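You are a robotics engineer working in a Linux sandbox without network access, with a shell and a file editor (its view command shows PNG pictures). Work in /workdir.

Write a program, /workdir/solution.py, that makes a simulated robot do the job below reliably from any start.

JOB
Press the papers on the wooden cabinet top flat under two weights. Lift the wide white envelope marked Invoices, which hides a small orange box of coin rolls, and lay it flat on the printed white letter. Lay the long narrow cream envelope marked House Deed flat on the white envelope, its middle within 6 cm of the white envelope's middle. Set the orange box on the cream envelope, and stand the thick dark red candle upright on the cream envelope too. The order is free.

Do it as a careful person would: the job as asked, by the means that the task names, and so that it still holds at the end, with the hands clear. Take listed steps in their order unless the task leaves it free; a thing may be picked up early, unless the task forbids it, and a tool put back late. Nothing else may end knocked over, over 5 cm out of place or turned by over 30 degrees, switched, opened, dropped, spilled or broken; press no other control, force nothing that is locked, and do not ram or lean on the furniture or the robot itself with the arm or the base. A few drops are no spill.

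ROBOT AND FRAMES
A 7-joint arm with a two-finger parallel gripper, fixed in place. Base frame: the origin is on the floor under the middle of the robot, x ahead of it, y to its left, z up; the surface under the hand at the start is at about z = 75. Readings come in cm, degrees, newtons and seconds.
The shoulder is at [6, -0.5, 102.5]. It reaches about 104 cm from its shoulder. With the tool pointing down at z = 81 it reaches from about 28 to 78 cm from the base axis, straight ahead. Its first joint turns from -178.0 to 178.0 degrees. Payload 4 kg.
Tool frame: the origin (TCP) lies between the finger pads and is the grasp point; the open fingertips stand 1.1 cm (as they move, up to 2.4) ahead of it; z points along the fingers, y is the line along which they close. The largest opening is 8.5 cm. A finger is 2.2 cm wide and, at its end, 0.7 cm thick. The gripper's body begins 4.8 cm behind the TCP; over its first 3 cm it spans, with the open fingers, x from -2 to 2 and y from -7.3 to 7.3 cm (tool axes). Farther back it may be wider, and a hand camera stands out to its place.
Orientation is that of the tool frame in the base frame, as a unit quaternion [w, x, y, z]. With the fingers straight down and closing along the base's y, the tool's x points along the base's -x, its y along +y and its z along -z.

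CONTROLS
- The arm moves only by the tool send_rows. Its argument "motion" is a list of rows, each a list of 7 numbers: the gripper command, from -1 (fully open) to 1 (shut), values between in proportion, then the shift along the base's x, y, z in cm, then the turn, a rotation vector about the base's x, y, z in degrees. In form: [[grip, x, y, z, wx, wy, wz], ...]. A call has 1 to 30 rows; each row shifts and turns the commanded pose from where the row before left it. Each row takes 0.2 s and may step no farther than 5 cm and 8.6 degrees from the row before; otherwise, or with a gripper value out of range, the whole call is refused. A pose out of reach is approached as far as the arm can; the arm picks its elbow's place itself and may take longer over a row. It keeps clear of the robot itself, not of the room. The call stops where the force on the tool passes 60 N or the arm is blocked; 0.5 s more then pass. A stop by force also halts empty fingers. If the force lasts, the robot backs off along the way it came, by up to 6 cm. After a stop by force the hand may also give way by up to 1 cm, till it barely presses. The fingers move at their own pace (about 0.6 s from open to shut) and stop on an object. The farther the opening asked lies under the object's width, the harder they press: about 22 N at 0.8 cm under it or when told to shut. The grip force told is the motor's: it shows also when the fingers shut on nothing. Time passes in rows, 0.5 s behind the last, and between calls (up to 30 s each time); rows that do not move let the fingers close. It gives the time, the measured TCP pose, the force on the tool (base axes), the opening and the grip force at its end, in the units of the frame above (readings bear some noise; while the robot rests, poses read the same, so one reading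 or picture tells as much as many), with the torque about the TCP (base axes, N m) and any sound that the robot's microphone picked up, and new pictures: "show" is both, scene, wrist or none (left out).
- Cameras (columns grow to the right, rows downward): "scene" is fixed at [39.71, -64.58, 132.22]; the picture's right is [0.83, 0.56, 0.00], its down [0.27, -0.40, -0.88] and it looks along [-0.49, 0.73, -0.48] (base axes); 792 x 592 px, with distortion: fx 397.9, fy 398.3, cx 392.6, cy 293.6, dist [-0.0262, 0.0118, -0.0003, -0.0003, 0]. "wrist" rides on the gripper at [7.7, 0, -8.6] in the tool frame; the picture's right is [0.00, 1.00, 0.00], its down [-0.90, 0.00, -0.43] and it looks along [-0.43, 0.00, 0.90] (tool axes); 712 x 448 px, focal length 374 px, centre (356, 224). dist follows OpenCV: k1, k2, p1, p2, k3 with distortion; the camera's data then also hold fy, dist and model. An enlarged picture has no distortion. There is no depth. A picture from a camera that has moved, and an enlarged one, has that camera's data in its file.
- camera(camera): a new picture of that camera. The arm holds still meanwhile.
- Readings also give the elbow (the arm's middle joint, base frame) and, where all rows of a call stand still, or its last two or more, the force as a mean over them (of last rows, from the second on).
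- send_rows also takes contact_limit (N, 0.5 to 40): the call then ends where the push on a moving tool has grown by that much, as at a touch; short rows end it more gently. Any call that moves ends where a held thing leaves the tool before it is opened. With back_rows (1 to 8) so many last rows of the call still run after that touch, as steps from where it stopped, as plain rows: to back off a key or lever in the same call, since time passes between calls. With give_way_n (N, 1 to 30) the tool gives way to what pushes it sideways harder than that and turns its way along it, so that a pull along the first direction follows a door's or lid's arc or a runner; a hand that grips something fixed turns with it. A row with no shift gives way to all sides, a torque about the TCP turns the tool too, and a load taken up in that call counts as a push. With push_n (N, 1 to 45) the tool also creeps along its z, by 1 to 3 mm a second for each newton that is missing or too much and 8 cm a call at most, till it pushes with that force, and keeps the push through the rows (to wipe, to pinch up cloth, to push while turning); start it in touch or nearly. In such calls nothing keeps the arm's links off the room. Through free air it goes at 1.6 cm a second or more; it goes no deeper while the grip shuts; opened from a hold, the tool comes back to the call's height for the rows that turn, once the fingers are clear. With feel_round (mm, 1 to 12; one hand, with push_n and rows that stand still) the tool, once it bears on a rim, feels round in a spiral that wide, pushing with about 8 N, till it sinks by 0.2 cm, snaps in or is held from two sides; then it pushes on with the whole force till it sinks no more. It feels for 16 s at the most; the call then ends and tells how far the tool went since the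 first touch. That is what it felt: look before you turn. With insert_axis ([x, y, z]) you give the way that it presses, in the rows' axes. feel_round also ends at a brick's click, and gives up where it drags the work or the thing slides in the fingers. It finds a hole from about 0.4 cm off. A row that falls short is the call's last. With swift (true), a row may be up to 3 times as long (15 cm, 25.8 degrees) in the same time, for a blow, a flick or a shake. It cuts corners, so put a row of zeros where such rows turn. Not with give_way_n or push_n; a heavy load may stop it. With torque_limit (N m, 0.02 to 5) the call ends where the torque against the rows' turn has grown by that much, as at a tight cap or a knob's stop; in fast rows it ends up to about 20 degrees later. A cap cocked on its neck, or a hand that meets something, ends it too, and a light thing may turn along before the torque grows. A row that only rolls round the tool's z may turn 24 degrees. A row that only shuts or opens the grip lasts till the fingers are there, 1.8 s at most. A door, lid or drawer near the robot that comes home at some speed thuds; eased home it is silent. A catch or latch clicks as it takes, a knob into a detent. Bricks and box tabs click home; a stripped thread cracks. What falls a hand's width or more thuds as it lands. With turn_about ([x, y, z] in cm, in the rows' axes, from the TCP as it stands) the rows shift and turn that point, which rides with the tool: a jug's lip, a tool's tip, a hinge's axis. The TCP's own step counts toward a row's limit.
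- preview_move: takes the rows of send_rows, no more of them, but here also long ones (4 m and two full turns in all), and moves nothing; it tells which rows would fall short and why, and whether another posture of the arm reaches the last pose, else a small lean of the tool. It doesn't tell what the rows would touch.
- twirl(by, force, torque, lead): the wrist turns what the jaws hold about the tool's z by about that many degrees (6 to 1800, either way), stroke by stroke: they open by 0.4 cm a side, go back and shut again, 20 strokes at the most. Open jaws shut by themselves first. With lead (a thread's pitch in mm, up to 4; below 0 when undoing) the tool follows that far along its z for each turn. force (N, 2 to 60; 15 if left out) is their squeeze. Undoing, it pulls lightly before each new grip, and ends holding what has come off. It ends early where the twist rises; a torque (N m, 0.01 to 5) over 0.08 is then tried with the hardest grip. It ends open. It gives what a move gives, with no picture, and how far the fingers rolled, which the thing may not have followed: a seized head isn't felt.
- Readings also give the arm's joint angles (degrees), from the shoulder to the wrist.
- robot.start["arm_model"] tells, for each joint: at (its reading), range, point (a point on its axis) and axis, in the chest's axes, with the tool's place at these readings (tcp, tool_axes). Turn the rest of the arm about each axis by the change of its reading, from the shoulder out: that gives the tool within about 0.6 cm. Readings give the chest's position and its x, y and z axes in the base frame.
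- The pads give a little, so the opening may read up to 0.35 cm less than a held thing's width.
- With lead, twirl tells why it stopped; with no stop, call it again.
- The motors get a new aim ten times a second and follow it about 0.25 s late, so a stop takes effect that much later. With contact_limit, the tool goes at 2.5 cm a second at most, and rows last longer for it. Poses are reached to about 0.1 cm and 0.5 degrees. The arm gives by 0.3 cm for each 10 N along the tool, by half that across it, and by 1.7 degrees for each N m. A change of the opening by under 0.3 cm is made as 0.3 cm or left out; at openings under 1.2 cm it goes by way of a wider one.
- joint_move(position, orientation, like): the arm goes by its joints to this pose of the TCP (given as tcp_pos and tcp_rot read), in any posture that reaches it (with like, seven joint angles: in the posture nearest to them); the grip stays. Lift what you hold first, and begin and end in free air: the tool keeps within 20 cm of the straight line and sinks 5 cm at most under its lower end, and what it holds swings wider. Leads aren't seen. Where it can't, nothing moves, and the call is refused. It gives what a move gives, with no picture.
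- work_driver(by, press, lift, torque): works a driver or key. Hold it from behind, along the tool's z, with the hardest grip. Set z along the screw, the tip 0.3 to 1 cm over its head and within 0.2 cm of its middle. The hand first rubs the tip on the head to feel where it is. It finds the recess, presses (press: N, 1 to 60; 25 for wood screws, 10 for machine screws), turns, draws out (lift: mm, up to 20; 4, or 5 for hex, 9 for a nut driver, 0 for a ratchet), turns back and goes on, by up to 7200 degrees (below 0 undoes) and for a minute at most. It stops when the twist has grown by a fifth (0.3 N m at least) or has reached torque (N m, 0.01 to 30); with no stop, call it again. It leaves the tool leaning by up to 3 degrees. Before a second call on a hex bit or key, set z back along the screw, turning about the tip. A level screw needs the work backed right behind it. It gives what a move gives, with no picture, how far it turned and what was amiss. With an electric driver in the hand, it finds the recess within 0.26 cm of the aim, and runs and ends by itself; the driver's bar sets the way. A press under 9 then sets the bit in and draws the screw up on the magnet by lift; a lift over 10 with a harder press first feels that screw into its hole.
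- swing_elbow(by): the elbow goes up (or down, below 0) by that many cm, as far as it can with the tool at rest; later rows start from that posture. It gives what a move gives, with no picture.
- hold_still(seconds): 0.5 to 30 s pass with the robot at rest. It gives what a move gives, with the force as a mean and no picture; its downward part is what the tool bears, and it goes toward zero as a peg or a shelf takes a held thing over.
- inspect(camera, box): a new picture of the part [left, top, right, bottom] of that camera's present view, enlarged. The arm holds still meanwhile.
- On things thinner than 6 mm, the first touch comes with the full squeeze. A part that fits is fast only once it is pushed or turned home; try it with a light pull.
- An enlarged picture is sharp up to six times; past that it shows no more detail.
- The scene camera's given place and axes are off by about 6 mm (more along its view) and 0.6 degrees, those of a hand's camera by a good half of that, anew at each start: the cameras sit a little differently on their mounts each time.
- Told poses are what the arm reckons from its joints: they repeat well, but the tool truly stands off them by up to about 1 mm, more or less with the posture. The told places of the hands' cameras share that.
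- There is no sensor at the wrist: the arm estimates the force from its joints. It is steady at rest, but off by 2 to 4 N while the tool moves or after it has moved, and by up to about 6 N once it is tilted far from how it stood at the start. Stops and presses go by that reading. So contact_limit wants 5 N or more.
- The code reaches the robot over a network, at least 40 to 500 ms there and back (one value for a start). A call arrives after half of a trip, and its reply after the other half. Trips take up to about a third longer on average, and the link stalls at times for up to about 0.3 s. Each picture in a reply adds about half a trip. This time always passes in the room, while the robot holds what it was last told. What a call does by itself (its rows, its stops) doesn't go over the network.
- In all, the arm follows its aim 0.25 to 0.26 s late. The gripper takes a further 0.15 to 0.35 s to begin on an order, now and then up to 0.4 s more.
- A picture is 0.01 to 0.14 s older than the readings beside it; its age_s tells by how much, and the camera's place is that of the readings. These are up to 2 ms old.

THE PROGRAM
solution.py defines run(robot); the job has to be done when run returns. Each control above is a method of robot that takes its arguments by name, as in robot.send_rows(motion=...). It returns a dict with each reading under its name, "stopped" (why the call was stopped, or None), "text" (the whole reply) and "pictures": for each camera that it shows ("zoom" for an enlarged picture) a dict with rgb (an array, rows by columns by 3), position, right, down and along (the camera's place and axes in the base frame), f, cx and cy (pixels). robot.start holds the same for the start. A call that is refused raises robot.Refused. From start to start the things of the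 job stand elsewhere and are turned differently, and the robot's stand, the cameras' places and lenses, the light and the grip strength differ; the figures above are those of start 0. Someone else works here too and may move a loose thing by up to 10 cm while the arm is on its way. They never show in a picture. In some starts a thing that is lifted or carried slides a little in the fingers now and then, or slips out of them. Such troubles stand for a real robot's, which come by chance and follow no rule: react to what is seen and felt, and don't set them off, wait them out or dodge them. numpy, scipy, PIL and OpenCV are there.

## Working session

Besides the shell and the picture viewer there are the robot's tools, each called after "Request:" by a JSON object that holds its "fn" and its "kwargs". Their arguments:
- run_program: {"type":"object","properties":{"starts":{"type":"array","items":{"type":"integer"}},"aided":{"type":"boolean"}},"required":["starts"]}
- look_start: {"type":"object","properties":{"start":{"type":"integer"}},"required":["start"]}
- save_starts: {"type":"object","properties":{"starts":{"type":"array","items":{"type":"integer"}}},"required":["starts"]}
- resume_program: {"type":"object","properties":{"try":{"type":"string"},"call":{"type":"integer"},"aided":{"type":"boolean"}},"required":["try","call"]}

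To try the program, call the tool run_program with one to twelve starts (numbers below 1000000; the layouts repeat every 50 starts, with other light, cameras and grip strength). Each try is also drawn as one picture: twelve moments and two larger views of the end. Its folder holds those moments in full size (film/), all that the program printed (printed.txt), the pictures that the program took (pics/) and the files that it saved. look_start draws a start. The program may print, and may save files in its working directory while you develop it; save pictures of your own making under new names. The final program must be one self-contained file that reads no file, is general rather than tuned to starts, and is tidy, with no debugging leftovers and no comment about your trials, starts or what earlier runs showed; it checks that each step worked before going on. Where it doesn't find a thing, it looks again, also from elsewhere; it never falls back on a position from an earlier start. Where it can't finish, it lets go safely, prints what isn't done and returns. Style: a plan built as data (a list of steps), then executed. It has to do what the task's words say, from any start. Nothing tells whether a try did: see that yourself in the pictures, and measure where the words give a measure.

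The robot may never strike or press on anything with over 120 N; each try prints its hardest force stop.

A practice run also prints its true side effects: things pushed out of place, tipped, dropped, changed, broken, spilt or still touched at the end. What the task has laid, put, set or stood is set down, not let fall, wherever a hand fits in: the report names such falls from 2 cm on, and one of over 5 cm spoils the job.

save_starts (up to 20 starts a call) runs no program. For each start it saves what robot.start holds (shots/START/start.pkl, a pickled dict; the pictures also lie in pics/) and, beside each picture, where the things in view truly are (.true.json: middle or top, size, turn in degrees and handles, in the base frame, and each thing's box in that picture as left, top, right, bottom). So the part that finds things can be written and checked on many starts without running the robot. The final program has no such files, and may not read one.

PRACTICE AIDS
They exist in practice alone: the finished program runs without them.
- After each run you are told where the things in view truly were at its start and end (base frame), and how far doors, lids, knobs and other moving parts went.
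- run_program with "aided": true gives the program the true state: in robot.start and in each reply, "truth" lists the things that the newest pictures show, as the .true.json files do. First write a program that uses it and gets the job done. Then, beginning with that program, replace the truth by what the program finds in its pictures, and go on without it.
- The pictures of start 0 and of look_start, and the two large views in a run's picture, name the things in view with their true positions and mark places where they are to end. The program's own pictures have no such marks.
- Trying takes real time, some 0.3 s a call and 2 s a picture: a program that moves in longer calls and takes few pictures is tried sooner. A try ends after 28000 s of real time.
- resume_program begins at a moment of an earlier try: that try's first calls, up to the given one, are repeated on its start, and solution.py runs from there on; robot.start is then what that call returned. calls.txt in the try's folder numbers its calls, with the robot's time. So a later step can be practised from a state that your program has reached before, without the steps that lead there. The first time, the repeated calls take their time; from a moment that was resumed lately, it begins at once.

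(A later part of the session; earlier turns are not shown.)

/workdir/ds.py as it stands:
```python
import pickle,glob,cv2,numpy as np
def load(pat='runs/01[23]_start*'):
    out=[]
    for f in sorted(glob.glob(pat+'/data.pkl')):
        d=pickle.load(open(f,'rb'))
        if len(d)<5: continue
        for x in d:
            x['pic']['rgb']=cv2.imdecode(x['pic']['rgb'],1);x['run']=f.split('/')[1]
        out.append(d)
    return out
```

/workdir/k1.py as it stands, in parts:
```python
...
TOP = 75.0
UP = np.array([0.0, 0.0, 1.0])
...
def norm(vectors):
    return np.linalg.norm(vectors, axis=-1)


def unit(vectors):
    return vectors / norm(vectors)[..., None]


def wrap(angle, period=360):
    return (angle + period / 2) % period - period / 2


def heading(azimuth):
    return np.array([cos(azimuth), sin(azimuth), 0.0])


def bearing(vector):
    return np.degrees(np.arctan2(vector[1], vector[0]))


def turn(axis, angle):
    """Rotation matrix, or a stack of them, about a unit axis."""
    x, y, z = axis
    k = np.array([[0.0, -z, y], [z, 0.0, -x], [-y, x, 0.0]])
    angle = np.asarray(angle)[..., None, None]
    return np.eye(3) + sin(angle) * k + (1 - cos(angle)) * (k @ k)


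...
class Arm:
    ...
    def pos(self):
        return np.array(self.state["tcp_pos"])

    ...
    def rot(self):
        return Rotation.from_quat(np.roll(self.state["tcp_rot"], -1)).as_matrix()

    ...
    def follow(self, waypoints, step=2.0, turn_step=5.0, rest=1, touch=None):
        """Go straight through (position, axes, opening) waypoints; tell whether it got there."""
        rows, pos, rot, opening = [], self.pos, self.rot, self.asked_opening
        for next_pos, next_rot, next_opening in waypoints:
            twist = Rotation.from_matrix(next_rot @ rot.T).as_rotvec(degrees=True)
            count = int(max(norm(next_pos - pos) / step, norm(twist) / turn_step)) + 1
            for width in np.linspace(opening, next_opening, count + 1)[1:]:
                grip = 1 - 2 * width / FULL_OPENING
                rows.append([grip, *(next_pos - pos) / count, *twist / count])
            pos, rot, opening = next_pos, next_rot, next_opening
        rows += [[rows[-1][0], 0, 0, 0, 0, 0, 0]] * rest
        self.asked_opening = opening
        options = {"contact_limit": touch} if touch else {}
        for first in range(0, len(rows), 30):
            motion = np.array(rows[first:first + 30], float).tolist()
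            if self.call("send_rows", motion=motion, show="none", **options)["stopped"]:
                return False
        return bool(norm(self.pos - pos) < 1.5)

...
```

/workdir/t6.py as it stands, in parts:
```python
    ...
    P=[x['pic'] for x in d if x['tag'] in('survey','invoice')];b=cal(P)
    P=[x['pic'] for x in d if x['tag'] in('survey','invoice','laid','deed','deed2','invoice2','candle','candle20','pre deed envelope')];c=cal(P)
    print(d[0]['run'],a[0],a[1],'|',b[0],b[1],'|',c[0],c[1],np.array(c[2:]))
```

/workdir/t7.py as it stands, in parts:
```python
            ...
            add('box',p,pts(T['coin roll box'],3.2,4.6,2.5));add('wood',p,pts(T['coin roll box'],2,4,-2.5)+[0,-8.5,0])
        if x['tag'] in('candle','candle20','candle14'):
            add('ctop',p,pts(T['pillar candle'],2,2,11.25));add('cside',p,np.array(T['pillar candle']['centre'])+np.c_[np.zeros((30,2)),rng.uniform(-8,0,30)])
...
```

View /workdir/v/a.png

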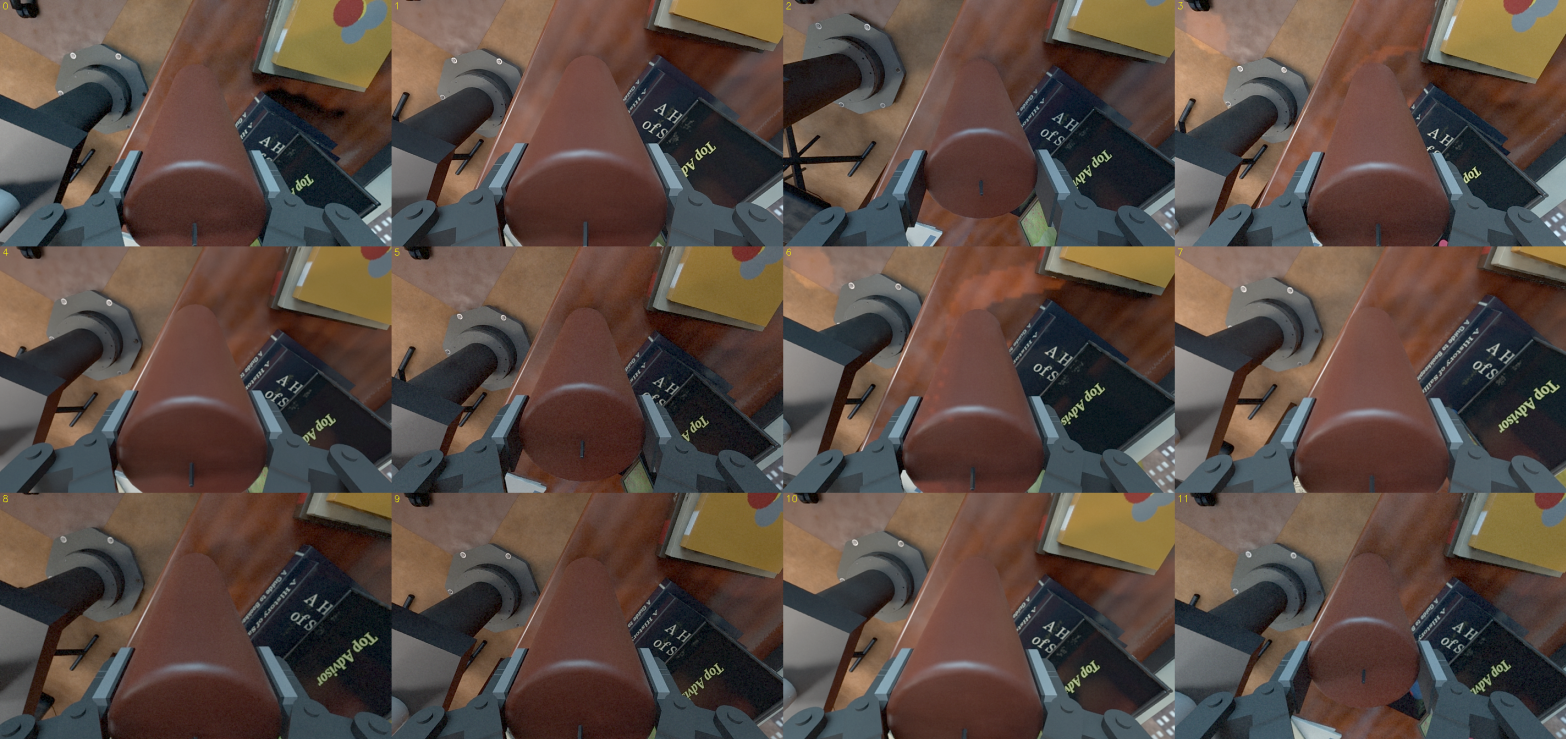

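```bash
cd /workdir/src && cat > c_vis.py <<'E'
# ---------------------------------------------------------------- the things

@dataclass(frozen=True)
class Kind:
    """A thing's size, its colour and the heights above the cabinet top at which to look for it.

    hue holds the middle and spread of log(red/green) and of log(green/blue); darkest is the
    least mean log brightness.
    """
    name: str
    length: float
    width: float
    height: float
    hue: tuple
    darkest: float
    rests: tuple
    round: bool = False

    def tone(self, colours):
        """How well log colours suit this thing, from 0 to 1."""
        red, green, blue = np.moveaxis(colours, -1, 0)
        (a, a_spread), (b, b_spread) = self.hue
        off = ((red - green - a) / a_spread) ** 2 + ((green - blue - b) / b_spread) ** 2
        return np.clip(3 * (colours.mean(-1) - self.darkest), 0, 1) / (1 + off ** 2)

    def footprint(self):
        """Corners of the underside, anticlockwise, in the thing's own axes."""
        if self.round:
            return np.array([heading(a) for a in range(0, 360, 12)]) * self.width / 2
        signs = np.array([(1, -1, 0), (1, 1, 0), (-1, 1, 0), (-1, -1, 0)])
        return signs * [self.length / 2, self.width / 2, 0]


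PAPER = ((-0.07, 0.35), (0.03, 0.35))
LETTER = Kind("printed letter", 21.6, 14.0, 0.02, PAPER, 3.8, (0.0,))
INVOICE = Kind("white envelope", 21.5, 16.5, 0.7, PAPER, 3.8, (0.0, 2.5, 5.0))
DEED = Kind("cream envelope", 24.0, 10.5, 0.6, PAPER, 3.8, (0.5, 3.0, 5.5))
BOX = Kind("orange box", 10.0, 7.0, 5.0, ((0.5, 0.22), (0.58, 0.28)), 3.2, (0.0, 1.3))
CANDLE = Kind("red candle", 6.6, 6.6, 22.5, ((0.72, 0.35), (0.2, 0.22)), 2.4, (0.0, 1.3), True)


@dataclass(frozen=True, eq=False)
class Place:
    """Where a thing is: the middle of its underside, its axes (x along it) and how well it was seen."""
    kind: Kind
    pos: np.ndarray
    rot: np.ndarray
    score: float = 0.0

    @property
    def course(self):
        """Bearing of the long side, towards the robot's left."""
        return bearing(self.rot[:, 0]) % 180

    @property
    def tilt(self):
        return np.degrees(np.arccos(min(1.0, self.rot[2, 2])))

    @property
    def top(self):
        return self.pos + self.kind.height * self.rot[:, 2]

    def corners(self):
        return self.pos + self.kind.footprint() @ self.rot.T

    def inset(self, point):
        """How far inside the thing's rim a point lies, seen from above."""
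        along, across, _ = abs((point - self.pos) @ turn(UP, self.course))
        return min(self.kind.length / 2 - along, self.kind.width / 2 - across)


# ---------------------------------------------------------------- vision

EDGE_STEP = 0.1
FAINT_EDGE = 0.12


class View:
    """A wrist picture as log colours, with the camera's place and axes."""

    def __init__(self, picture):
        self.colours = cv2.GaussianBlur(np.log(picture["rgb"] + np.float32(6)), (0, 0), 0.6)
        self.eye = np.array(picture["position"], float)
        self.axes = np.array([picture["right"], picture["down"], picture["along"]], float)
        self.focal = picture["f"]
        self.centre = np.array([picture["cx"], picture["cy"]]) - 0.5

    def remount(self, correction):
        """Shift and turn (in radians) the camera along and about its own axes."""
        self.eye = self.eye + correction[:3] @ self.axes
        self.axes = Rotation.from_rotvec(correction[3:] @ self.axes).apply(self.axes)

    def pixels(self, points):
        local = (points - self.eye) @ self.axes.T
        return self.centre + self.focal * local[..., :2] / np.maximum(local[..., 2:], 0.01)

    def shows(self, points, border=6):
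        pixels = self.pixels(points)
        return ((pixels > border) & (pixels < 2 * self.centre - border)).all(-1)

    def sample(self, points):
        pixels = self.pixels(points).reshape(len(points), -1, 2).clip(-9, 9999).astype(np.float32)
        found = cv2.remap(self.colours, pixels, None, cv2.INTER_LINEAR,
                          borderMode=cv2.BORDER_REPLICATE)
        return found.reshape(points.shape)


def outline(place, eye):
    """Points on a thing's silhouette as seen from eye, each with the edge's direction."""
    low = place.corners()
    high = low + place.top - place.pos
    next_low, next_high = np.roll(low, -1, 0), np.roll(high, -1, 0)
    faces_eye = (np.cross(next_low - low, place.rot[:, 2]) * (eye - low)).sum(1) > 0
    edges = []
    for i, facing in enumerate(faces_eye):
        edges.append((low[i], next_low[i]) if facing else (high[i], next_high[i]))
        if facing != faces_eye[i - 1] and place.kind.height > 1:
            edges.append((high[i], low[i]) if facing else (low[i], high[i]))
    points, directions = [], []
    for a, b in edges:
        count = int(norm(b - a) / 0.7) + 1
        points.append(a + np.outer(np.arange(count) + 0.5, b - a) / count)
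        directions.append(np.tile(unit(b - a), (count, 1)))
    return np.vstack(points), np.vstack(directions)


def find_edges(place, view, reach):
    """Search across the expected silhouette for the thing's edge.

    Gives the silhouette points in view, their outward normals, the edge's offset along them and
    its strength from 0 to 1.
    """
    points, directions = outline(place, view.eye)
    shown = view.shows(points)
    points, directions = points[shown], directions[shown]
    if not shown.any():
        return points, directions, np.zeros(0), np.zeros(0)
    normals = unit(np.cross(points - view.eye, directions))
    count = round(reach / EDGE_STEP)
    across = np.arange(-count - 4, count + 3) * EDGE_STEP
    patch = (points[:, None, None] + across[:, None, None] * normals[:, None, None]
             + np.linspace(-0.4, 0.4, 7)[:, None] * directions[:, None, None])
    profile = view.sample(patch).mean(2)
    change = norm(profile[:, 4:] - profile[:, 2:-2])
    before, here, after = change[:, :-2], change[:, 1:-1], change[:, 2:]
    strength = here / (here + FAINT_EDGE) * place.kind.tone(profile[:, 1:-5])
    strength *= (here >= before) & (here >= after)
    offsets = across[4:-2] + EDGE_STEP / 2 * (after - before) / np.maximum(
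        2 * here - before - after, 1e-6)
    best = np.arange(len(points)), (strength / (1 + (across[4:-2] / reach) ** 2)).argmax(1)
    return points, normals, offsets[best].clip(-reach, reach), strength[best]


def fit(places, views, freedom=(3, 3, 1, 0.01, 0.01, 20), reach=1.2, mount=None):
    """Move places until their silhouettes lie on the edges in all views, and score them.

    freedom says how far each may be off: x, y, z, and the turns about these. With mount, the
    like for the camera, the views are corrected too. Gives the places and that correction.
    """
    spread = np.tile(np.r_[freedom[:3], np.radians(freedom[3:])], (len(places) + 1, 1))
    spread[-1] = np.r_[mount[:3], np.radians(mount[3:])] if mount else 1e-6
    moved = np.zeros(spread.shape)
    for search in np.geomspace(reach, 0.3, 6):
        slopes, misses, weights = [], [], []
        for i, place in enumerate(places):
            for view in views:
                points, normals, offsets, strength = find_edges(place, view, search)
                slope = np.zeros((len(points), *spread.shape))
                slope[:, i] = np.c_[normals, np.cross(points - place.pos, normals)]
                slope[:, -1] = -np.c_[normals @ view.axes.T,
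                                      np.cross(points - view.eye, normals) @ view.axes.T]
                slopes.append(slope.reshape(len(points), spread.size))
                misses.append(offsets)
                weights.append(strength ** 2)
        slopes, misses, weights = map(np.concatenate, (slopes, misses, weights))
        step = np.zeros(spread.size)
        for scale in search * np.array([1, 0.5, 0.25, 0.25]):
            trust = weights / (1 + ((misses - slopes @ step) / scale) ** 2) ** 2 / 0.2 ** 2
            step = np.linalg.solve((slopes.T * trust) @ slopes + np.diag(spread.ravel() ** -2),
                                   slopes.T @ (trust * misses) - (moved / spread ** 2).ravel())
        step = step.reshape(spread.shape)
        moved += step
        places = [Place(place.kind, place.pos + s[:3],
                        Rotation.from_rotvec(s[3:]).as_matrix() @ place.rot)
                  for place, s in zip(places, step)]
        for view in views if mount else ():
            view.remount(step[-1])
    return [replace(place, score=agreement(place, views)) for place in places], moved[-1]


def agreement(place, views):
    """Share of the silhouette that lies on a fitting edge; a mere glimpse counts for little."""
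    hits, shown, whole = 0.0, 0, 0
    for view in views:
        _, _, offsets, strength = find_edges(place, view, 0.3)
        hits += (strength / (1 + (offsets / 0.2) ** 4)).sum()
        shown += len(offsets)
        whole = max(whole, len(outline(place, view.eye)[0]))
    return hits / max(shown, 0.7 * whole)


def guesses(kind, view, count=5, cell=0.3):
    """Likely places of a thing, from the rim of its top face in a bird's-eye copy of a view."""
    level = TOP + np.mean(kind.rests) + kind.height
    xs, ys = np.arange(8, 80, cell), view.eye[1] + np.arange(-50, 50, cell)
    grid = np.stack(np.meshgrid(xs, ys, [level], indexing="ij"), -1)[:, :, 0]
    plan = cv2.GaussianBlur(view.sample(grid), (0, 0), 0.7)
    tone = (kind.tone(plan) * view.shows(grid)).astype(np.float32)
    slope_x, slope_y = np.gradient(plan, axis=(0, 1))
    pad = int(kind.length / cell)
    rims = []
    for angle in range(0, 360, 15):
        x, y, _ = heading(angle)
        change = np.maximum(2 * norm(x * slope_x + y * slope_y) - norm(x * slope_y - y * slope_x), 0)
        inside = np.roll(tone, (round(2 * x), round(2 * y)), (0, 1))
        rim = (inside * change / (change + FAINT_EDGE)).astype(np.float32)
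        rims.append(np.pad(cv2.dilate(rim, np.ones((2, 2))), pad))
    points, directions = outline(Place(kind, -kind.height * UP, np.eye(3)), UP)
    points, directions = (part[::len(points) // 25] for part in (points, directions))
    poses = [(rest, course) for rest in kind.rests for course in range(0, 1 if kind.round else 180, 4)]
    scale = {rest: (view.eye[2] - level) / (view.eye[2] - TOP - rest - kind.height)
             for rest in kind.rests}
    best, best_pose = np.zeros(tone.shape, np.float32), np.zeros(tone.shape, int)
    for index, (rest, course) in enumerate(poses):
        cells = np.rint(points @ turn(UP, course).T * scale[rest] / cell).astype(int) + pad
        facings = np.rint((bearing(directions.T) + course - 90) / 15).astype(int) % len(rims)
        total = sum(rims[k][i:i + len(xs), j:j + len(ys)] for (i, j, _), k in zip(cells, facings))
        best_pose[total > best] = index
        best = np.maximum(best, total)
    found = []
    for _ in range(count):
        i, j = np.unravel_index(best.argmax(), best.shape)
        best[max(i - 4, 0):i + 5, max(j - 4, 0):j + 5] = 0
        rest, course = poses[best_pose[i, j]]
        top = view.eye + (grid[i, j] - view.eye) / scale[rest]
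        found.append(Place(kind, top - kind.height * UP, turn(UP, course)))
    return found


def locate(kind, views):
    """The place that suits a thing best in these views."""
    fitted = [fit([guess], views)[0][0] for view in views for guess in guesses(kind, view)]
    return max(fitted, key=lambda place: place.score)


E
cat a_base.py b_kin.py c_vis.py d_arm.py > ../k1.py; cd ..; cat > ev.py <<'E'
from k1 import *
from ds import load
import time,sys
np.set_printoptions(precision=2,suppress=True,linewidth=200)
NM={LETTER:'letter',INVOICE:'invoice envelope',DEED:'deed envelope',BOX:'coin roll box',CANDLE:'pillar candle'}
def true(k,T):
    t=T[NM[k]];c=np.array(t['centre'],float)
    if k is LETTER:
        C=np.array(t['own_corners']);return Place(k,C.mean(0),turn(UP,bearing(C[3]+C[2]-C[0]-C[1])))
    if 'foot_top_z' in t and t['tilt']==0 and k.height>1: c[2]=t['foot_top_z'][0]
    elif t['tilt']==0: c[2]=(c[2]+np.mean(t['foot_top_z']))/2-k.height/2
    else: c[2]-=k.height/2
    return Place(k,c,turn(UP,t['yaw']+(90 if k in(INVOICE,BOX) else 0)))
def err(p,T):
    t=true(p.kind,T);return np.r_[p.pos-t.pos,0 if p.kind.round else wrap(p.course-t.course,180)]
def draw(view,places,gamma=.6):
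    im=np.exp(view.colours)-6;im=(255*(im.clip(0,255)/255)**gamma).astype(np.uint8)[:,:,::-1].copy()
    for p in places:
        P,N,o,s=find_edges(p,view,.3)
        for a,b,c in zip(view.pixels(P),o,s): cv2.circle(im,tuple(a.round().astype(int).tolist()),1,(0,int(255*c),int(255*(1-c))),-1)
    return im
if __name__=='__main__':
  D=load()
  for tag,k in [('survey',LETTER),('survey',INVOICE),('survey',DEED),('survey',CANDLE),('invoice',LETTER),('invoice',INVOICE),('invoice2',INVOICE),('deed',DEED),('deed2',DEED),('deed2',INVOICE),('box',BOX),('candle',CANDLE),('end',CANDLE),('end',BOX)]:
    E=[];t=time.time()
    for d in D:
        X=[x for x in d if x['tag']==tag]
        if not X: continue
        p=locate(k,[View(x['pic']) for x in X]);e=err(p,X[-1]['truth']);E.append(np.r_[e,p.score])
        if norm(e[:3])>1.5: print('   BAD',d[0]['run'],len(X),e,round(p.score,2))
    E=np.array(E);ok=norm(E[:,:3])<1.5
    print(tag,k.name,len(E),ok.sum(),'mean',E[ok].mean(0),'sd',E[ok].std(0),'minscore',E[ok,4].min().round(2),'t',round((time.time()-t)/len(E),1),flush=True)
E
timeout 570 python3 ev.py
```

```text
   BAD 013_start12 3 [-0.71  0.12  1.5   0.05] 0.83
survey printed letter 17 16 mean [-0.02  0.08  0.2  -0.1   0.79] sd [0.39 0.33 0.28 0.22 0.07] minscore 0.63 t 1.4
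survey white envelope 17 17 mean [ 0.1   0.05 -0.17 -0.01  0.84] sd [0.41 0.33 0.39 0.14 0.06] minscore 0.73 t 1.7
survey cream envelope 17 17 mean [ 0.23  0.24 -0.33 -0.11  0.71] sd [0.42 0.36 0.36 0.19 0.07] minscore 0.6 t 1.7
   BAD 012_start5 3 [ 0.94  0.95 -0.91  0.  ] 0.56
survey red candle 17 16 mean [ 0.02 -0.01 -0.24  0.    0.66] sd [0.55 0.19 0.43 0.   0.05] minscore 0.57 t 1.4
invoice printed letter 17 17 mean [-0.06  0.08  0.25 -0.11  0.83] sd [0.37 0.32 0.26 0.22 0.07] minscore 0.67 t 0.8
invoice white envelope 17 17 mean [ 0.02  0.01 -0.09 -0.07  0.89] sd [0.37 0.29 0.29 0.19 0.06] minscore 0.73 t 1.1
invoice2 white envelope 17 17 mean [ 0.01  0.03 -0.11 -0.05  0.86] sd [0.32 0.4  0.24 0.4  0.04] minscore 0.8 t 1.2
deed cream envelope 17 17 mean [ 0.07  0.06 -0.18  0.    0.81] sd [0.33 0.29 0.25 0.24 0.07] minscore 0.6 t 1.8
deed2 cream envelope 16 16 mean [ 0.02 -0.   -0.12  0.02  0.73] sd [0.31 0.38 0.23 0.28 0.04] minscore 0.66 t 1.1
deed2 white envelope 16 16 mean [-0.03  0.03 -0.09 -0.04  0.64] sd [0.32 0.39 0.24 0.44 0.03] minscore 0.6 t 1.1
box orange box 16 16 mean [-0.02  0.04 -0.02 -0.04  0.58] sd [0.23 0.27 0.35 0.2  0.06] minscore 0.39 t 0.9
candle red candle 15 15 mean [-0.07 -0.01 -0.17  0.    0.59] sd [0.3  0.28 0.23 0.   0.05] minscore 0.47 t 1.5
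end red candle 14 14 mean [ 0.04  0.01 -0.26  0.    0.45] sd [0.33 0.32 0.24 0.   0.05] minscore 0.34 t 1.6
end orange box 14 14 mean [ 0.15  0.12 -0.34 -0.08  0.34] sd [0.3  0.34 0.35 0.38 0.04] minscore 0.29 t 1.4
```

```bash
cd /workdir; python3 - <<'E'
s=open('src/c_vis.py').read()
s=s.replace('''    spread[-1] = np.r_[mount[:3], np.radians(mount[3:])] if mount else 1e-6
''','''    spread[-1] = np.r_[mount[:3], np.radians(mount[3:])] if mount else 1e-6
    if mount:
        spread[[place.pos[2] == TOP for place in places] + [False], 2] = 0.02
''')
open('src/c_vis.py','w').write(s)
E
cat src/a_base.py src/b_kin.py src/c_vis.py src/d_arm.py > k1.py; cat > t8.py <<'E'
from ev import *
D=load();rng=np.random.default_rng(0)
def V(x,m):
    v=View(x['pic']);v.remount(m);return v
def jit(p): return replace(p,pos=p.pos+np.r_[rng.normal(size=2)*.2,0])
def evaluate(M):
  for tag,k in [('invoice',INVOICE),('pre invoice envelope',INVOICE),('deed',DEED),('pre deed envelope',DEED),('deed2',DEED),('box10',BOX),('box5',BOX),('box0',BOX),('candle20',CANDLE),('candle14',CANDLE),('candle8',CANDLE)]:
    E=[]
    for d,m in zip(D,M):
        X=[x for x in d if x['tag']==tag]
        if not X: continue
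        if k.height>1:X=X[-1:]
        p=fit([jit(true(k,X[-1]['truth']))],[V(x,m) for x in X],freedom=(3,3,.3 if k.height>1 else 1,.01,.01,20))[0][0];E.append(np.r_[err(p,X[-1]['truth']),p.score])
    E=np.array(E);print(f'  {tag:22s}',len(E),'mean',E.mean(0),'sd',E.std(0),'max',abs(E[:,:4]).max(0),E[:,4].min().round(2))
if __name__=='__main__':
  print('none');evaluate([np.zeros(6)]*len(D))
  for tags in (('survey',),('survey','invoice')):
    M=[]
    for d in D:
        X=[x for x in d if x['tag'] in tags];T=X[-1]['truth'];T={**[x for x in d if x['tag']=='laid'][0]['truth'],**T}
        P=[jit(true(k,T)) for k in (LETTER,INVOICE,DEED,CANDLE)]
        P,m=fit(P,[View(x['pic']) for x in X],mount=(.25,.25,.4,.3,.3,.3));M.append(m)
    print(tags);print(np.c_[np.array(M)[:10,:3],np.degrees(np.array(M)[:10,3:])]);evaluate(M)
E
python3 t8.py
```

```text
none
  invoice                17 mean [ 0.02  0.01 -0.08 -0.06  0.89] sd [0.37 0.28 0.29 0.19 0.06] max [0.87 0.58 0.61 0.55] 0.73
  pre invoice envelope   17 mean [ 0.01  0.37 -0.03  0.03  0.89] sd [0.31 0.38 0.25 0.21 0.01] max [0.75 0.98 0.6  0.48] 0.86
  deed                   17 mean [ 0.07  0.05 -0.16  0.    0.81] sd [0.33 0.29 0.26 0.24 0.07] max [0.68 0.88 0.47 0.49] 0.6
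  pre deed envelope      17 mean [ 0.35  0.01 -0.17  0.21  0.68] sd [0.81 0.41 0.53 0.33 0.06] max [1.79 0.82 1.27 0.83] 0.53
  deed2                  16 mean [ 0.02 -0.   -0.12  0.01  0.72] sd [0.31 0.38 0.23 0.28 0.04] max [0.56 0.64 0.58 0.46] 0.66
  box10                  16 mean [ 0.06 -0.01 -0.14 -0.06  0.64] sd [0.29 0.27 0.19 0.27 0.05] max [0.61 0.53 0.48 0.75] 0.54
  box5                   16 mean [ 0.13 -0.   -0.16  0.27  0.66] sd [0.28 0.26 0.27 1.03 0.05] max [0.57 0.57 0.55 4.14] 0.52
  box0                   16 mean [ 0.19  0.02 -0.08  0.7   0.58] sd [0.31 0.27 0.19 1.61 0.07] max [0.87 0.6  0.42 3.66] 0.41
  candle20               14 mean [-0.07  0.03 -0.05  0.    0.64] sd [0.3  0.37 0.11 0.   0.07] max [0.63 0.85 0.29 0.  ] 0.47
  candle14               14 mean [-0.08  0.01 -0.11  0.    0.65] sd [0.28 0.35 0.18 0.   0.07] max [0.66 0.8  0.37 0.  ] 0.53
  candle8                14 mean [-0.04 -0.03 -0.01  0.    0.67] sd [0.28 0.35 0.04 0.   0.06] max [0.6  0.74 0.15 0.  ] 0.55
('survey',)
[[-0.04 -0.13 -0.16  0.16 -0.23  0.31]
 [-0.05 -0.08  0.28 -0.03 -0.07 -0.43]
 [ 0.09  0.09  0.39 -0.3  -0.3  -0.21]
 [-0.02  0.04  0.14 -0.43 -0.03  0.25]
 [-0.21 -0.06 -0.49  0.16 -0.34 -0.37]
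 [ 0.08  0.08  0.13 -0.14 -0.25 -0.07]
 [-0.05 -0.31  0.15  0.44  0.09  0.32]
 [ 0.12  0.12 -0.01  0.04 -0.13  0.12]
 [ 0.18  0.04 -0.37 -0.16 -0.07  0.2 ]
 [ 0.03 -0.1   0.2   0.06  0.03 -0.23]]
  invoice                17 mean [-0.01  0.03 -0.21 -0.1   0.92] sd [0.18 0.15 0.09 0.13 0.02] max [0.36 0.39 0.39 0.42] 0.88
  pre invoice envelope   17 mean [-0.03  0.51 -0.08  0.05  0.89] sd [0.17 0.17 0.09 0.14 0.01] max [0.34 0.82 0.33 0.26] 0.87
  deed                   17 mean [ 0.05  0.11 -0.29 -0.    0.84] sd [0.16 0.15 0.1  0.1  0.04] max [0.33 0.33 0.49 0.18] 0.74
  pre deed envelope      17 mean [ 0.63  0.02 -0.25  0.23  0.69] sd [0.68 0.26 0.31 0.14 0.04] max [2.01 0.7  0.89 0.45] 0.55
  deed2                  16 mean [ 0.01  0.02 -0.19 -0.03  0.74] sd [0.16 0.2  0.06 0.31 0.04] max [0.32 0.48 0.33 0.71] 0.66
  box10                  16 mean [ 0.02  0.02 -0.21 -0.04  0.66] sd [0.17 0.16 0.07 0.11 0.05] max [0.31 0.3  0.31 0.32] 0.54
  box5                   16 mean [ 0.13  0.02 -0.22  0.02  0.65] sd [0.17 0.16 0.1  0.15 0.06] max [0.36 0.35 0.43 0.29] 0.53
  box0                   16 mean [ 0.14  0.03 -0.2   0.37  0.6 ] sd [0.16 0.17 0.09 0.35 0.04] max [0.41 0.36 0.33 1.49] 0.5
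  candle20               14 mean [-0.08  0.06 -0.12  0.    0.65] sd [0.18 0.22 0.08 0.   0.06] max [0.58 0.49 0.21 0.  ] 0.52
  candle14               14 mean [-0.08  0.05 -0.21  0.    0.67] sd [0.19 0.22 0.11 0.   0.05] max [0.59 0.45 0.34 0.  ] 0.57
  candle8                14 mean [-0.04  0.01 -0.04  0.    0.67] sd [0.18 0.22 0.04 0.   0.05] max [0.52 0.43 0.15 0.  ] 0.58
('survey', 'invoice')
[[-0.06 -0.15 -0.25  0.26 -0.33  0.31]
 [-0.06 -0.02  0.42 -0.03 -0.15 -0.4 ]
 [ 0.06  0.32  0.6  -0.41 -0.33 -0.17]
 [-0.05  0.08  0.11 -0.36  0.01  0.24]
 [-0.31 -0.09 -0.53  0.24 -0.37 -0.34]
 [ 0.04  0.09  0.06 -0.05 -0.25 -0.06]
 [-0.09 -0.28  0.12  0.49  0.08  0.34]
 [ 0.11  0.07  0.01  0.12 -0.14  0.13]
 [ 0.35  0.01 -0.31 -0.18 -0.21  0.17]
 [ 0.09 -0.11  0.25  0.1  -0.05 -0.23]]
  invoice                17 mean [-0.03 -0.02 -0.24 -0.13  0.92] sd [0.14 0.15 0.06 0.1  0.02] max [0.37 0.44 0.38 0.4 ] 0.89
  pre invoice envelope   17 mean [-0.05  0.53 -0.13  0.09  0.89] sd [0.15 0.1  0.11 0.11 0.01] max [0.33 0.71 0.4  0.31] 0.87
  deed                   17 mean [ 0.05  0.08 -0.36 -0.02  0.84] sd [0.12 0.16 0.1  0.1  0.04] max [0.23 0.37 0.49 0.22] 0.75
  pre deed envelope      17 mean [ 0.85 -0.05 -0.38  0.21  0.7 ] sd [0.09 0.17 0.13 0.16 0.02] max [1.04 0.39 0.7  0.4 ] 0.62
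  deed2                  16 mean [-0.05 -0.01 -0.22 -0.07  0.73] sd [0.15 0.18 0.05 0.3  0.04] max [0.42 0.49 0.33 0.62] 0.65
  box10                  16 mean [ 0.01 -0.01 -0.22 -0.08  0.66] sd [0.15 0.14 0.04 0.11 0.04] max [0.35 0.32 0.28 0.38] 0.58
  box5                   16 mean [ 0.07 -0.01 -0.24 -0.01  0.67] sd [0.15 0.14 0.07 0.12 0.04] max [0.31 0.31 0.38 0.33] 0.56
  box0                   16 mean [ 0.14  0.02 -0.2   0.53  0.61] sd [0.12 0.14 0.07 1.1  0.04] max [0.39 0.26 0.32 4.53] 0.49
  candle20               14 mean [-0.12  0.06 -0.13  0.    0.65] sd [0.17 0.17 0.09 0.   0.06] max [0.62 0.35 0.24 0.  ] 0.5
  candle14               14 mean [-0.12  0.05 -0.23  0.    0.67] sd [0.18 0.17 0.12 0.   0.05] max [0.64 0.34 0.39 0.  ] 0.58
  candle8                14 mean [-0.05  0.   -0.03  0.    0.67] sd [0.19 0.17 0.04 0.   0.05] max [0.56 0.31 0.17 0.  ] 0.57
```

```bash
cd /workdir; python3 - <<'E'
s=open('src/c_vis.py').read()
s=s.replace('''    hue holds the middle and spread of log(red/green) and of log(green/blue); darkest is the
    least mean log brightness.
''','''    bevel is the radius of its edges. hue holds the middle and spread of log(red/green) and of
    log(green/blue); darkest is the least mean log brightness.
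''')
s=s.replace('''    height: float
    hue: tuple''','''    height: float
    bevel: float
    hue: tuple''')
s=s.replace('''    def footprint(self):
        """Corners of the underside, anticlockwise, in the thing's own axes."""
        if self.round:
            return np.array([heading(a) for a in range(0, 360, 12)]) * self.width / 2
        signs = np.array([(1, -1, 0), (1, 1, 0), (-1, 1, 0), (-1, -1, 0)])
        return signs * [self.length / 2, self.width / 2, 0]
''','''    def footprint(self, inset=0.0):
        """Corners of the underside, anticlockwise, in the thing's own axes."""
        if self.round:
            return np.array([heading(a) for a in range(0, 360, 12)]) * (self.width / 2 - inset)
        signs = np.array([(1, -1, 0), (1, 1, 0), (-1, 1, 0), (-1, -1, 0)])
        return signs * [self.length / 2 - inset, self.width / 2 - inset, 0]
''')
s=s.replace("14.0, 0.02, PAPER","14.0, 0.02, 0.0, PAPER").replace("16.5, 0.7, PAPER","16.5, 0.7, 0.25, PAPER").replace("10.5, 0.6, PAPER","10.5, 0.6, 0.25, PAPER").replace("7.0, 5.0, ((","7.0, 5.0, 0.05, ((").replace("22.5, ((0.72, 0.35), (0.2, 0.22)), 2.4, (0.0, 1.3), True)","22.5, 0.4, ((0.72, 0.35), (0.2, 0.22)), 2.4, (0.0, 1.3),\n              round=True)")
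s=s.replace('''    """Points on a thing's silhouette as seen from eye, each with the edge's direction."""
    low = place.corners()
    high = low + place.top - place.pos
''','''    """Points on a thing's silhouette as seen from eye, with its direction and outward normal."""
    kind = place.kind
    low = place.pos + (kind.footprint(kind.bevel) + kind.bevel * UP) @ place.rot.T
    high = low + (kind.height - 2 * kind.bevel) * place.rot[:, 2]
''')
s=s.replace("and place.kind.height > 1:","and kind.height > 1:")
s=s.replace('''    return np.vstack(points), np.vstack(directions)
''','''    points, directions = np.vstack(points), np.vstack(directions)
    normals = unit(np.cross(points - eye, directions))
    return points + kind.bevel * normals, directions, normals
''')
i=s.index("    points, directions = outline(place, view.eye)\n");j=s.index("def fit(")
s=s[:i]+'''    points, directions, normals = outline(place, view.eye)
    shown = view.shows(points)
    points, directions, normals = points[shown], directions[shown], normals[shown]
    if not shown.any():
        return points, normals, np.zeros(0), np.zeros(0)
    count = round(reach / EDGE_STEP)
    across = np.arange(-count - 4, count + 3) * EDGE_STEP
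    patch = (points[:, None, None] + across[:, None, None] * normals[:, None, None]
             + np.linspace(-0.4, 0.4, 7)[:, None] * directions[:, None, None])
    profile = view.sample(patch).mean(2)
    contrast = norm(np.log(profile[:, 5:-1] / profile[:, 3:-3]))
    strength = contrast / (contrast + FAINT_EDGE) * place.kind.tone(np.log(profile[:, 1:-5]))
    change = norm((profile[:, 4:] - profile[:, 2:-2]) / profile.mean(1, keepdims=True))
    before, here, after = change[:, :-2], change[:, 1:-1], change[:, 2:]
    strength *= (here >= before) & (here >= after)
    offsets = across[4:-2] + EDGE_STEP / 2 * (after - before) / np.maximum(
        2 * here - before - after, 1e-6)
    best = np.arange(len(points)), (strength / (1 + (across[4:-2] / reach) ** 2)).argmax(1)
    return points, normals, offsets[best].clip(-reach, reach), strength[best]


'''+s[j:]
s=s.replace('"""A wrist picture as log colours, with','"""A wrist picture with').replace('cv2.GaussianBlur(np.log(picture["rgb"] + np.float32(6)), (0, 0), 0.6)','cv2.GaussianBlur(picture["rgb"] + np.float32(6), (0, 0), 0.6)')
s=s.replace("plan = cv2.GaussianBlur(view.sample(grid), (0, 0), 0.7)","plan = cv2.GaussianBlur(np.log(view.sample(grid)), (0, 0), 0.7)")
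s=s.replace('''    points, directions = outline(Place(kind, -kind.height * UP, np.eye(3)), UP)
    points, directions = (part[::len(points) // 25] for part in (points, directions))
''','''    points, _, normals = outline(Place(kind, -kind.height * UP, np.eye(3)), 1000 * UP)
    points, normals = (part[::len(points) // 25] for part in (points, normals))
''').replace("(bearing(directions.T) + course - 90)","(bearing(normals.T) + course)")
open('src/c_vis.py','w').write(s)
s=open('ev.py').read().replace("np.exp(view.colours)-6","view.colours-6");open('ev.py','w').write(s)
s=open('t8.py').read().replace("print('none');evaluate([np.zeros(6)]*len(D))","").replace("for tags in (('survey',),('survey','invoice')):","for tags in (('survey','invoice'),):").replace("print(np.c_[np.array(M)[:10,:3],np.degrees(np.array(M)[:10,3:])])","print(np.mean(M,0))");open('t8.py','w').write(s)
E
cat src/a_base.py src/b_kin.py src/c_vis.py src/d_arm.py > k1.py; python3 t8.py
```

```text
('survey', 'invoice')
[ 0.02 -0.06  0.01  0.   -0.    0.  ]
  invoice                17 mean [-0.08  0.02 -0.05 -0.07  0.92] sd [0.12 0.14 0.04 0.08 0.02] max [0.45 0.38 0.12 0.24] 0.88
  pre invoice envelope   17 mean [-0.07  0.19  0.    0.1   0.89] sd [0.14 0.09 0.09 0.11 0.01] max [0.38 0.33 0.23 0.33] 0.87
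  deed                   17 mean [-0.06  0.05 -0.11 -0.01  0.88] sd [0.11 0.14 0.06 0.08 0.03] max [0.26 0.35 0.22 0.16] 0.8
  pre deed envelope      17 mean [ 0.19  0.09 -0.05  0.14  0.69] sd [0.1  0.13 0.11 0.11 0.01] max [0.41 0.32 0.3  0.28] 0.67
  deed2                  16 mean [-0.07  0.02 -0.04 -0.03  0.76] sd [0.13 0.15 0.04 0.29 0.03] max [0.46 0.39 0.12 0.62] 0.7
  box10                  16 mean [-0.02 -0.   -0.13 -0.08  0.64] sd [0.13 0.13 0.02 0.11 0.03] max [0.41 0.3  0.17 0.42] 0.56
  box5                   16 mean [ 0.06 -0.   -0.13 -0.03  0.64] sd [0.17 0.13 0.04 0.12 0.04] max [0.4  0.29 0.22 0.37] 0.56
  box0                   16 mean [ 0.08  0.   -0.12  0.08  0.6 ] sd [0.12 0.13 0.04 0.37 0.04] max [0.4  0.3  0.2  1.09] 0.51
  candle20               14 mean [-0.1   0.08 -0.01  0.    0.65] sd [0.16 0.14 0.05 0.   0.06] max [0.57 0.33 0.12 0.  ] 0.53
  candle14               14 mean [-0.1   0.07 -0.03  0.    0.67] sd [0.11 0.14 0.06 0.   0.05] max [0.35 0.3  0.19 0.  ] 0.59
  candle8                14 mean [-0.06  0.05 -0.05  0.    0.69] sd [0.13 0.14 0.03 0.   0.05] max [0.32 0.26 0.13 0.  ] 0.59
```

```bash
cd /workdir; cat > t9.py <<'E'
from ev import *
D=load();rows=[]
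import pickle
M=[]
for d in D:
    X=[x for x in d if x['tag'] in ('survey','invoice')];T=X[-1]['truth'];T={**[x for x in d if x['tag']=='laid'][0]['truth'],**T}
    V=[View(x['pic']) for x in X]
    P,m=fit([true(k,T) for k in (LETTER,INVOICE,DEED,CANDLE)],V,mount=(.25,.25,.4,.3,.3,.3));M.append(m)
    L=P[0].pos;xs=np.arange(L[0]-25,L[0],.1);ys=np.arange(L[1]-15,P[2].pos[1]+10,1.)
    G=np.stack(np.meshgrid(xs,ys,[TOP-.3],indexing='ij'),-1)[:,:,0];out=[]
    for v in V:
        c=np.log(v.sample(G));ch=norm(c[4:]-c[:-4]);sh=v.shows(G)[2:-2];out.append(np.where(sh,ch,np.nan))
    A=np.hstack(out);prof=np.nan_to_num(np.nanpercentile(A,40,axis=1))*(np.isfinite(A).sum(1)>30);e=true(LETTER,T).pos[0]-9
    k=prof.argmax();far=abs(xs[2:-2]-xs[k+2])>1.5
    print(d[0]['run'],e,round(xs[k+2]-e,2),prof[k].round(2),prof[far].max().round(2),(xs[2:-2][far][prof[far].argmax()]-e).round(1),prof[xs[2:-2]>e+1.5].max().round(2))
pickle.dump(M,open('mounts.pkl','wb'))
E
python3 t9.py 2>&1 | grep -v -i warn
```

```text
  return fnb._ureduce(a,
012_start1 24.5 -0.43 1.52 0.28 -8.2 0.03
012_start2 24.5 -0.38 1.47 0.15 -4.9 0.03
012_start3 24.5 -0.13 1.53 0.13 -5.2 0.04
012_start4 39.50000000000001 -0.3 0.99 0.16 -1.8 0.07
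012_start5 24.5 -8.28 1.3 1.21 -0.3 0.05
012_start6 29.5 -0.59 0.78 0.1 -5.0 0.03
012_start7 29.5 0.05 0.74 0.11 -1.5 0.04
013_start0 24.5 -0.09 1.3 0.18 -7.0 0.05
013_start10 24.5 -0.18 1.13 0.54 -7.7 0.03
013_start11 29.5 0.2 0.91 0.1 -7.3 0.04
013_start12 29.5 -0.31 0.92 0.12 -7.8 0.04
013_start13 24.5 -0.05 1.36 0.16 -6.9 0.05
013_start14 24.5 -0.17 1.09 0.2 -8.1 0.03
013_start15 24.5 -0.18 1.37 0.57 -7.4 0.04
013_start16 24.5 -0.27 1.38 0.27 -7.8 0.03
013_start8 24.5 -0.14 1.1 0.14 -6.9 0.04
013_start9 24.5 -0.12 1.35 0.14 -7.4 0.04
```

```bash
cd /workdir; python3 - <<'E'
s=open('src/c_vis.py').read()
s=s.replace('''    """A wrist picture with the camera's place and axes."""

    def __init__(self, picture):
''','''    """A wrist picture with the camera's place and axes, and the things known to stand in it."""

    def __init__(self, picture, known=()):
        self.known = list(known)
''')
s=s.replace('''    def sample(self, points):''','''    def shows_of(self, place, points):
        """Which of a thing's points are in the picture and not behind a taller thing."""
        shown = self.shows(points)
        for other in self.known:
            if other.kind is not place.kind and other.top[2] > place.top[2] + 0.3:
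                shown &= ((points - self.eye) @ outline(other, self.eye)[2].T).max(1) > 0.4
        return shown

    def sample(self, points):''')
s=s.replace("    shown = view.shows(points)\n    points, directions, normals =","    shown = view.shows_of(place, points)\n    points, directions, normals =")
open('src/c_vis.py','w').write(s)
E
cat src/a_base.py src/b_kin.py src/c_vis.py src/d_arm.py > k1.py; cat > t10.py <<'E'
from ev import *
import pickle
D=load();M=pickle.load(open('mounts.pkl','rb'))
def V(x,m):
    v=View(x['pic'],[true(k,x['truth']) for k in NM if NM[k] in x['truth']]);v.remount(m);return v
def interior(p,views):
    g=np.linspace(-.33,.33,5);P=p.top+np.array([(a*p.kind.length,b*p.kind.width,0) for a in g for b in g])@p.rot.T;o=[]
    for v in views:
        sh=v.shows_of(p,P);o+=list(p.kind.tone(np.log(v.sample(P[None])[0]))[sh])
    return np.mean(o) if o else 0
part=int(sys.argv[1])
for tag,k,n in [('survey',LETTER,3),('survey',INVOICE,3),('survey',DEED,3),('survey',CANDLE,3),('invoice',DEED,2),('deed',INVOICE,2),('invoice2',INVOICE,2),('deed2',DEED,2),('deed2',INVOICE,2),('deed',BOX,2),('box',BOX,2),('box10',BOX,1),('box0',BOX,1),('candle',CANDLE,2),('candle20',CANDLE,1),('candle8',CANDLE,1),('invoice2',CANDLE,2),('end',CANDLE,2),('end',BOX,2),('end',DEED,2)][part::2]:
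    G=[];B=[]
    for d,m in zip(D,M):
        X=[x for x in d if x['tag']==tag][-n:]
        if not X: continue
        views=[V(x,m) for x in X];c=[fit([g],views)[0][0] for v in views for g in guesses(k,v)]
        good=[p for p in c if norm(err(p,X[-1]['truth'])[:3])<.8];bad=[p for p in c if norm(err(p,X[-1]['truth'])[:3])>1.5]
        G.append(max([(p.score,interior(p,views)) for p in good],default=(0,0)));B.append(max([(p.score,interior(p,views)) for p in bad],default=(0,0)))
    G=np.array(G);B=np.array(B)
    print(f'{tag:9s}{k.name:15s} true',np.sort(G[:,0])[[0,1,len(G)//2]],'in',G[:,1].min().round(2),' false',np.sort(B[:,0])[[-1,-2,len(G)//2]],'in',B[np.argsort(B[:,0])[-3:],1],'margin',(G-B)[:,0].min().round(2),flush=True)
E
(timeout 560 python3 t10.py 0 > o0.txt &) ; timeout 560 python3 t10.py 1 > o1.txt; sleep 5; cat o0.txt o1.txt
```

```text
survey   printed letter  true [0.9  0.91 0.92] in 0.99  false [0.8  0.8  0.78] in [1. 1. 1.] margin 0.12
survey   cream envelope  true [0.87 0.88 0.89] in 0.95  false [0.67 0.67 0.6 ] in [1.   0.96 0.98] margin 0.21
invoice  cream envelope  true [0 0 0] in 0  false [0.64 0.61 0.58] in [0.97 0.96 0.  ] margin -0.64
invoice2 white envelope  true [0.82 0.82 0.9 ] in 1.0  false [0.59 0.57 0.53] in [0.8  0.8  0.82] margin 0.26
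deed2    white envelope  true [0.84 0.85 0.88] in 1.0  false [0.59 0.58 0.52] in [0.99 1.   1.  ] margin 0.3
box      orange box      true [0.39 0.54 0.59] in 0.43  false [0.42 0.41 0.38] in [0.57 0.43 0.41] margin 0.12
box0     orange box      true [0.   0.55 0.61] in 0.0  false [0.59 0.58 0.57] in [0.66 0.61 0.64] margin -0.37
candle20 red candle      true [0.53 0.59 0.66] in 0.78  false [0.52 0.51 0.48] in [0.89 0.93 0.77] margin 0.11
invoice2 red candle      true [0 0 0] in 0  false [0.31 0.29 0.26] in [0.44 0.64 0.55] margin -0.31
survey   white envelope  true [0.88 0.88 0.91] in 0.94  false [0.65 0.64 0.57] in [1. 1. 1.] margin 0.29
survey   red candle      true [0.57 0.65 0.69] in 0.84  false [0.51 0.42 0.34] in [0.62 0.69 0.51] margin 0.18
deed     white envelope  true [0 0 0] in 0  false [0.47 0.45 0.42] in [0.31 0.72 0.7 ] margin -0.47
deed2    cream envelope  true [0.7  0.7  0.76] in 0.96  false [0.37 0.37 0.35] in [0.95 0.93 0.91] margin 0.36
deed     orange box      true [0 0 0] in 0  false [0.24 0.23 0.14] in [0.18 0.42 0.69] margin -0.24
box10    orange box      true [0.56 0.61 0.65] in 0.44  false [0.47 0.47 0.44] in [0.56 0.43 0.46] margin 0.13
candle   red candle      true [0.58 0.58 0.63] in 0.83  false [0.37 0.36 0.29] in [0.3  0.38 0.74] margin 0.22
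candle8  red candle      true [0.59 0.61 0.69] in 0.73  false [0.48 0.47 0.43] in [0.6  0.62 0.81] margin 0.13
end      red candle      true [0.   0.41 0.51] in 0.0  false [0.32 0.31 0.29] in [0.65 0.53 0.67] margin -0.32
end      cream envelope  true [0.   0.   0.56] in 0.0  false [0.38 0.38 0.37] in [0.73 0.59 0.75] margin -0.38
```

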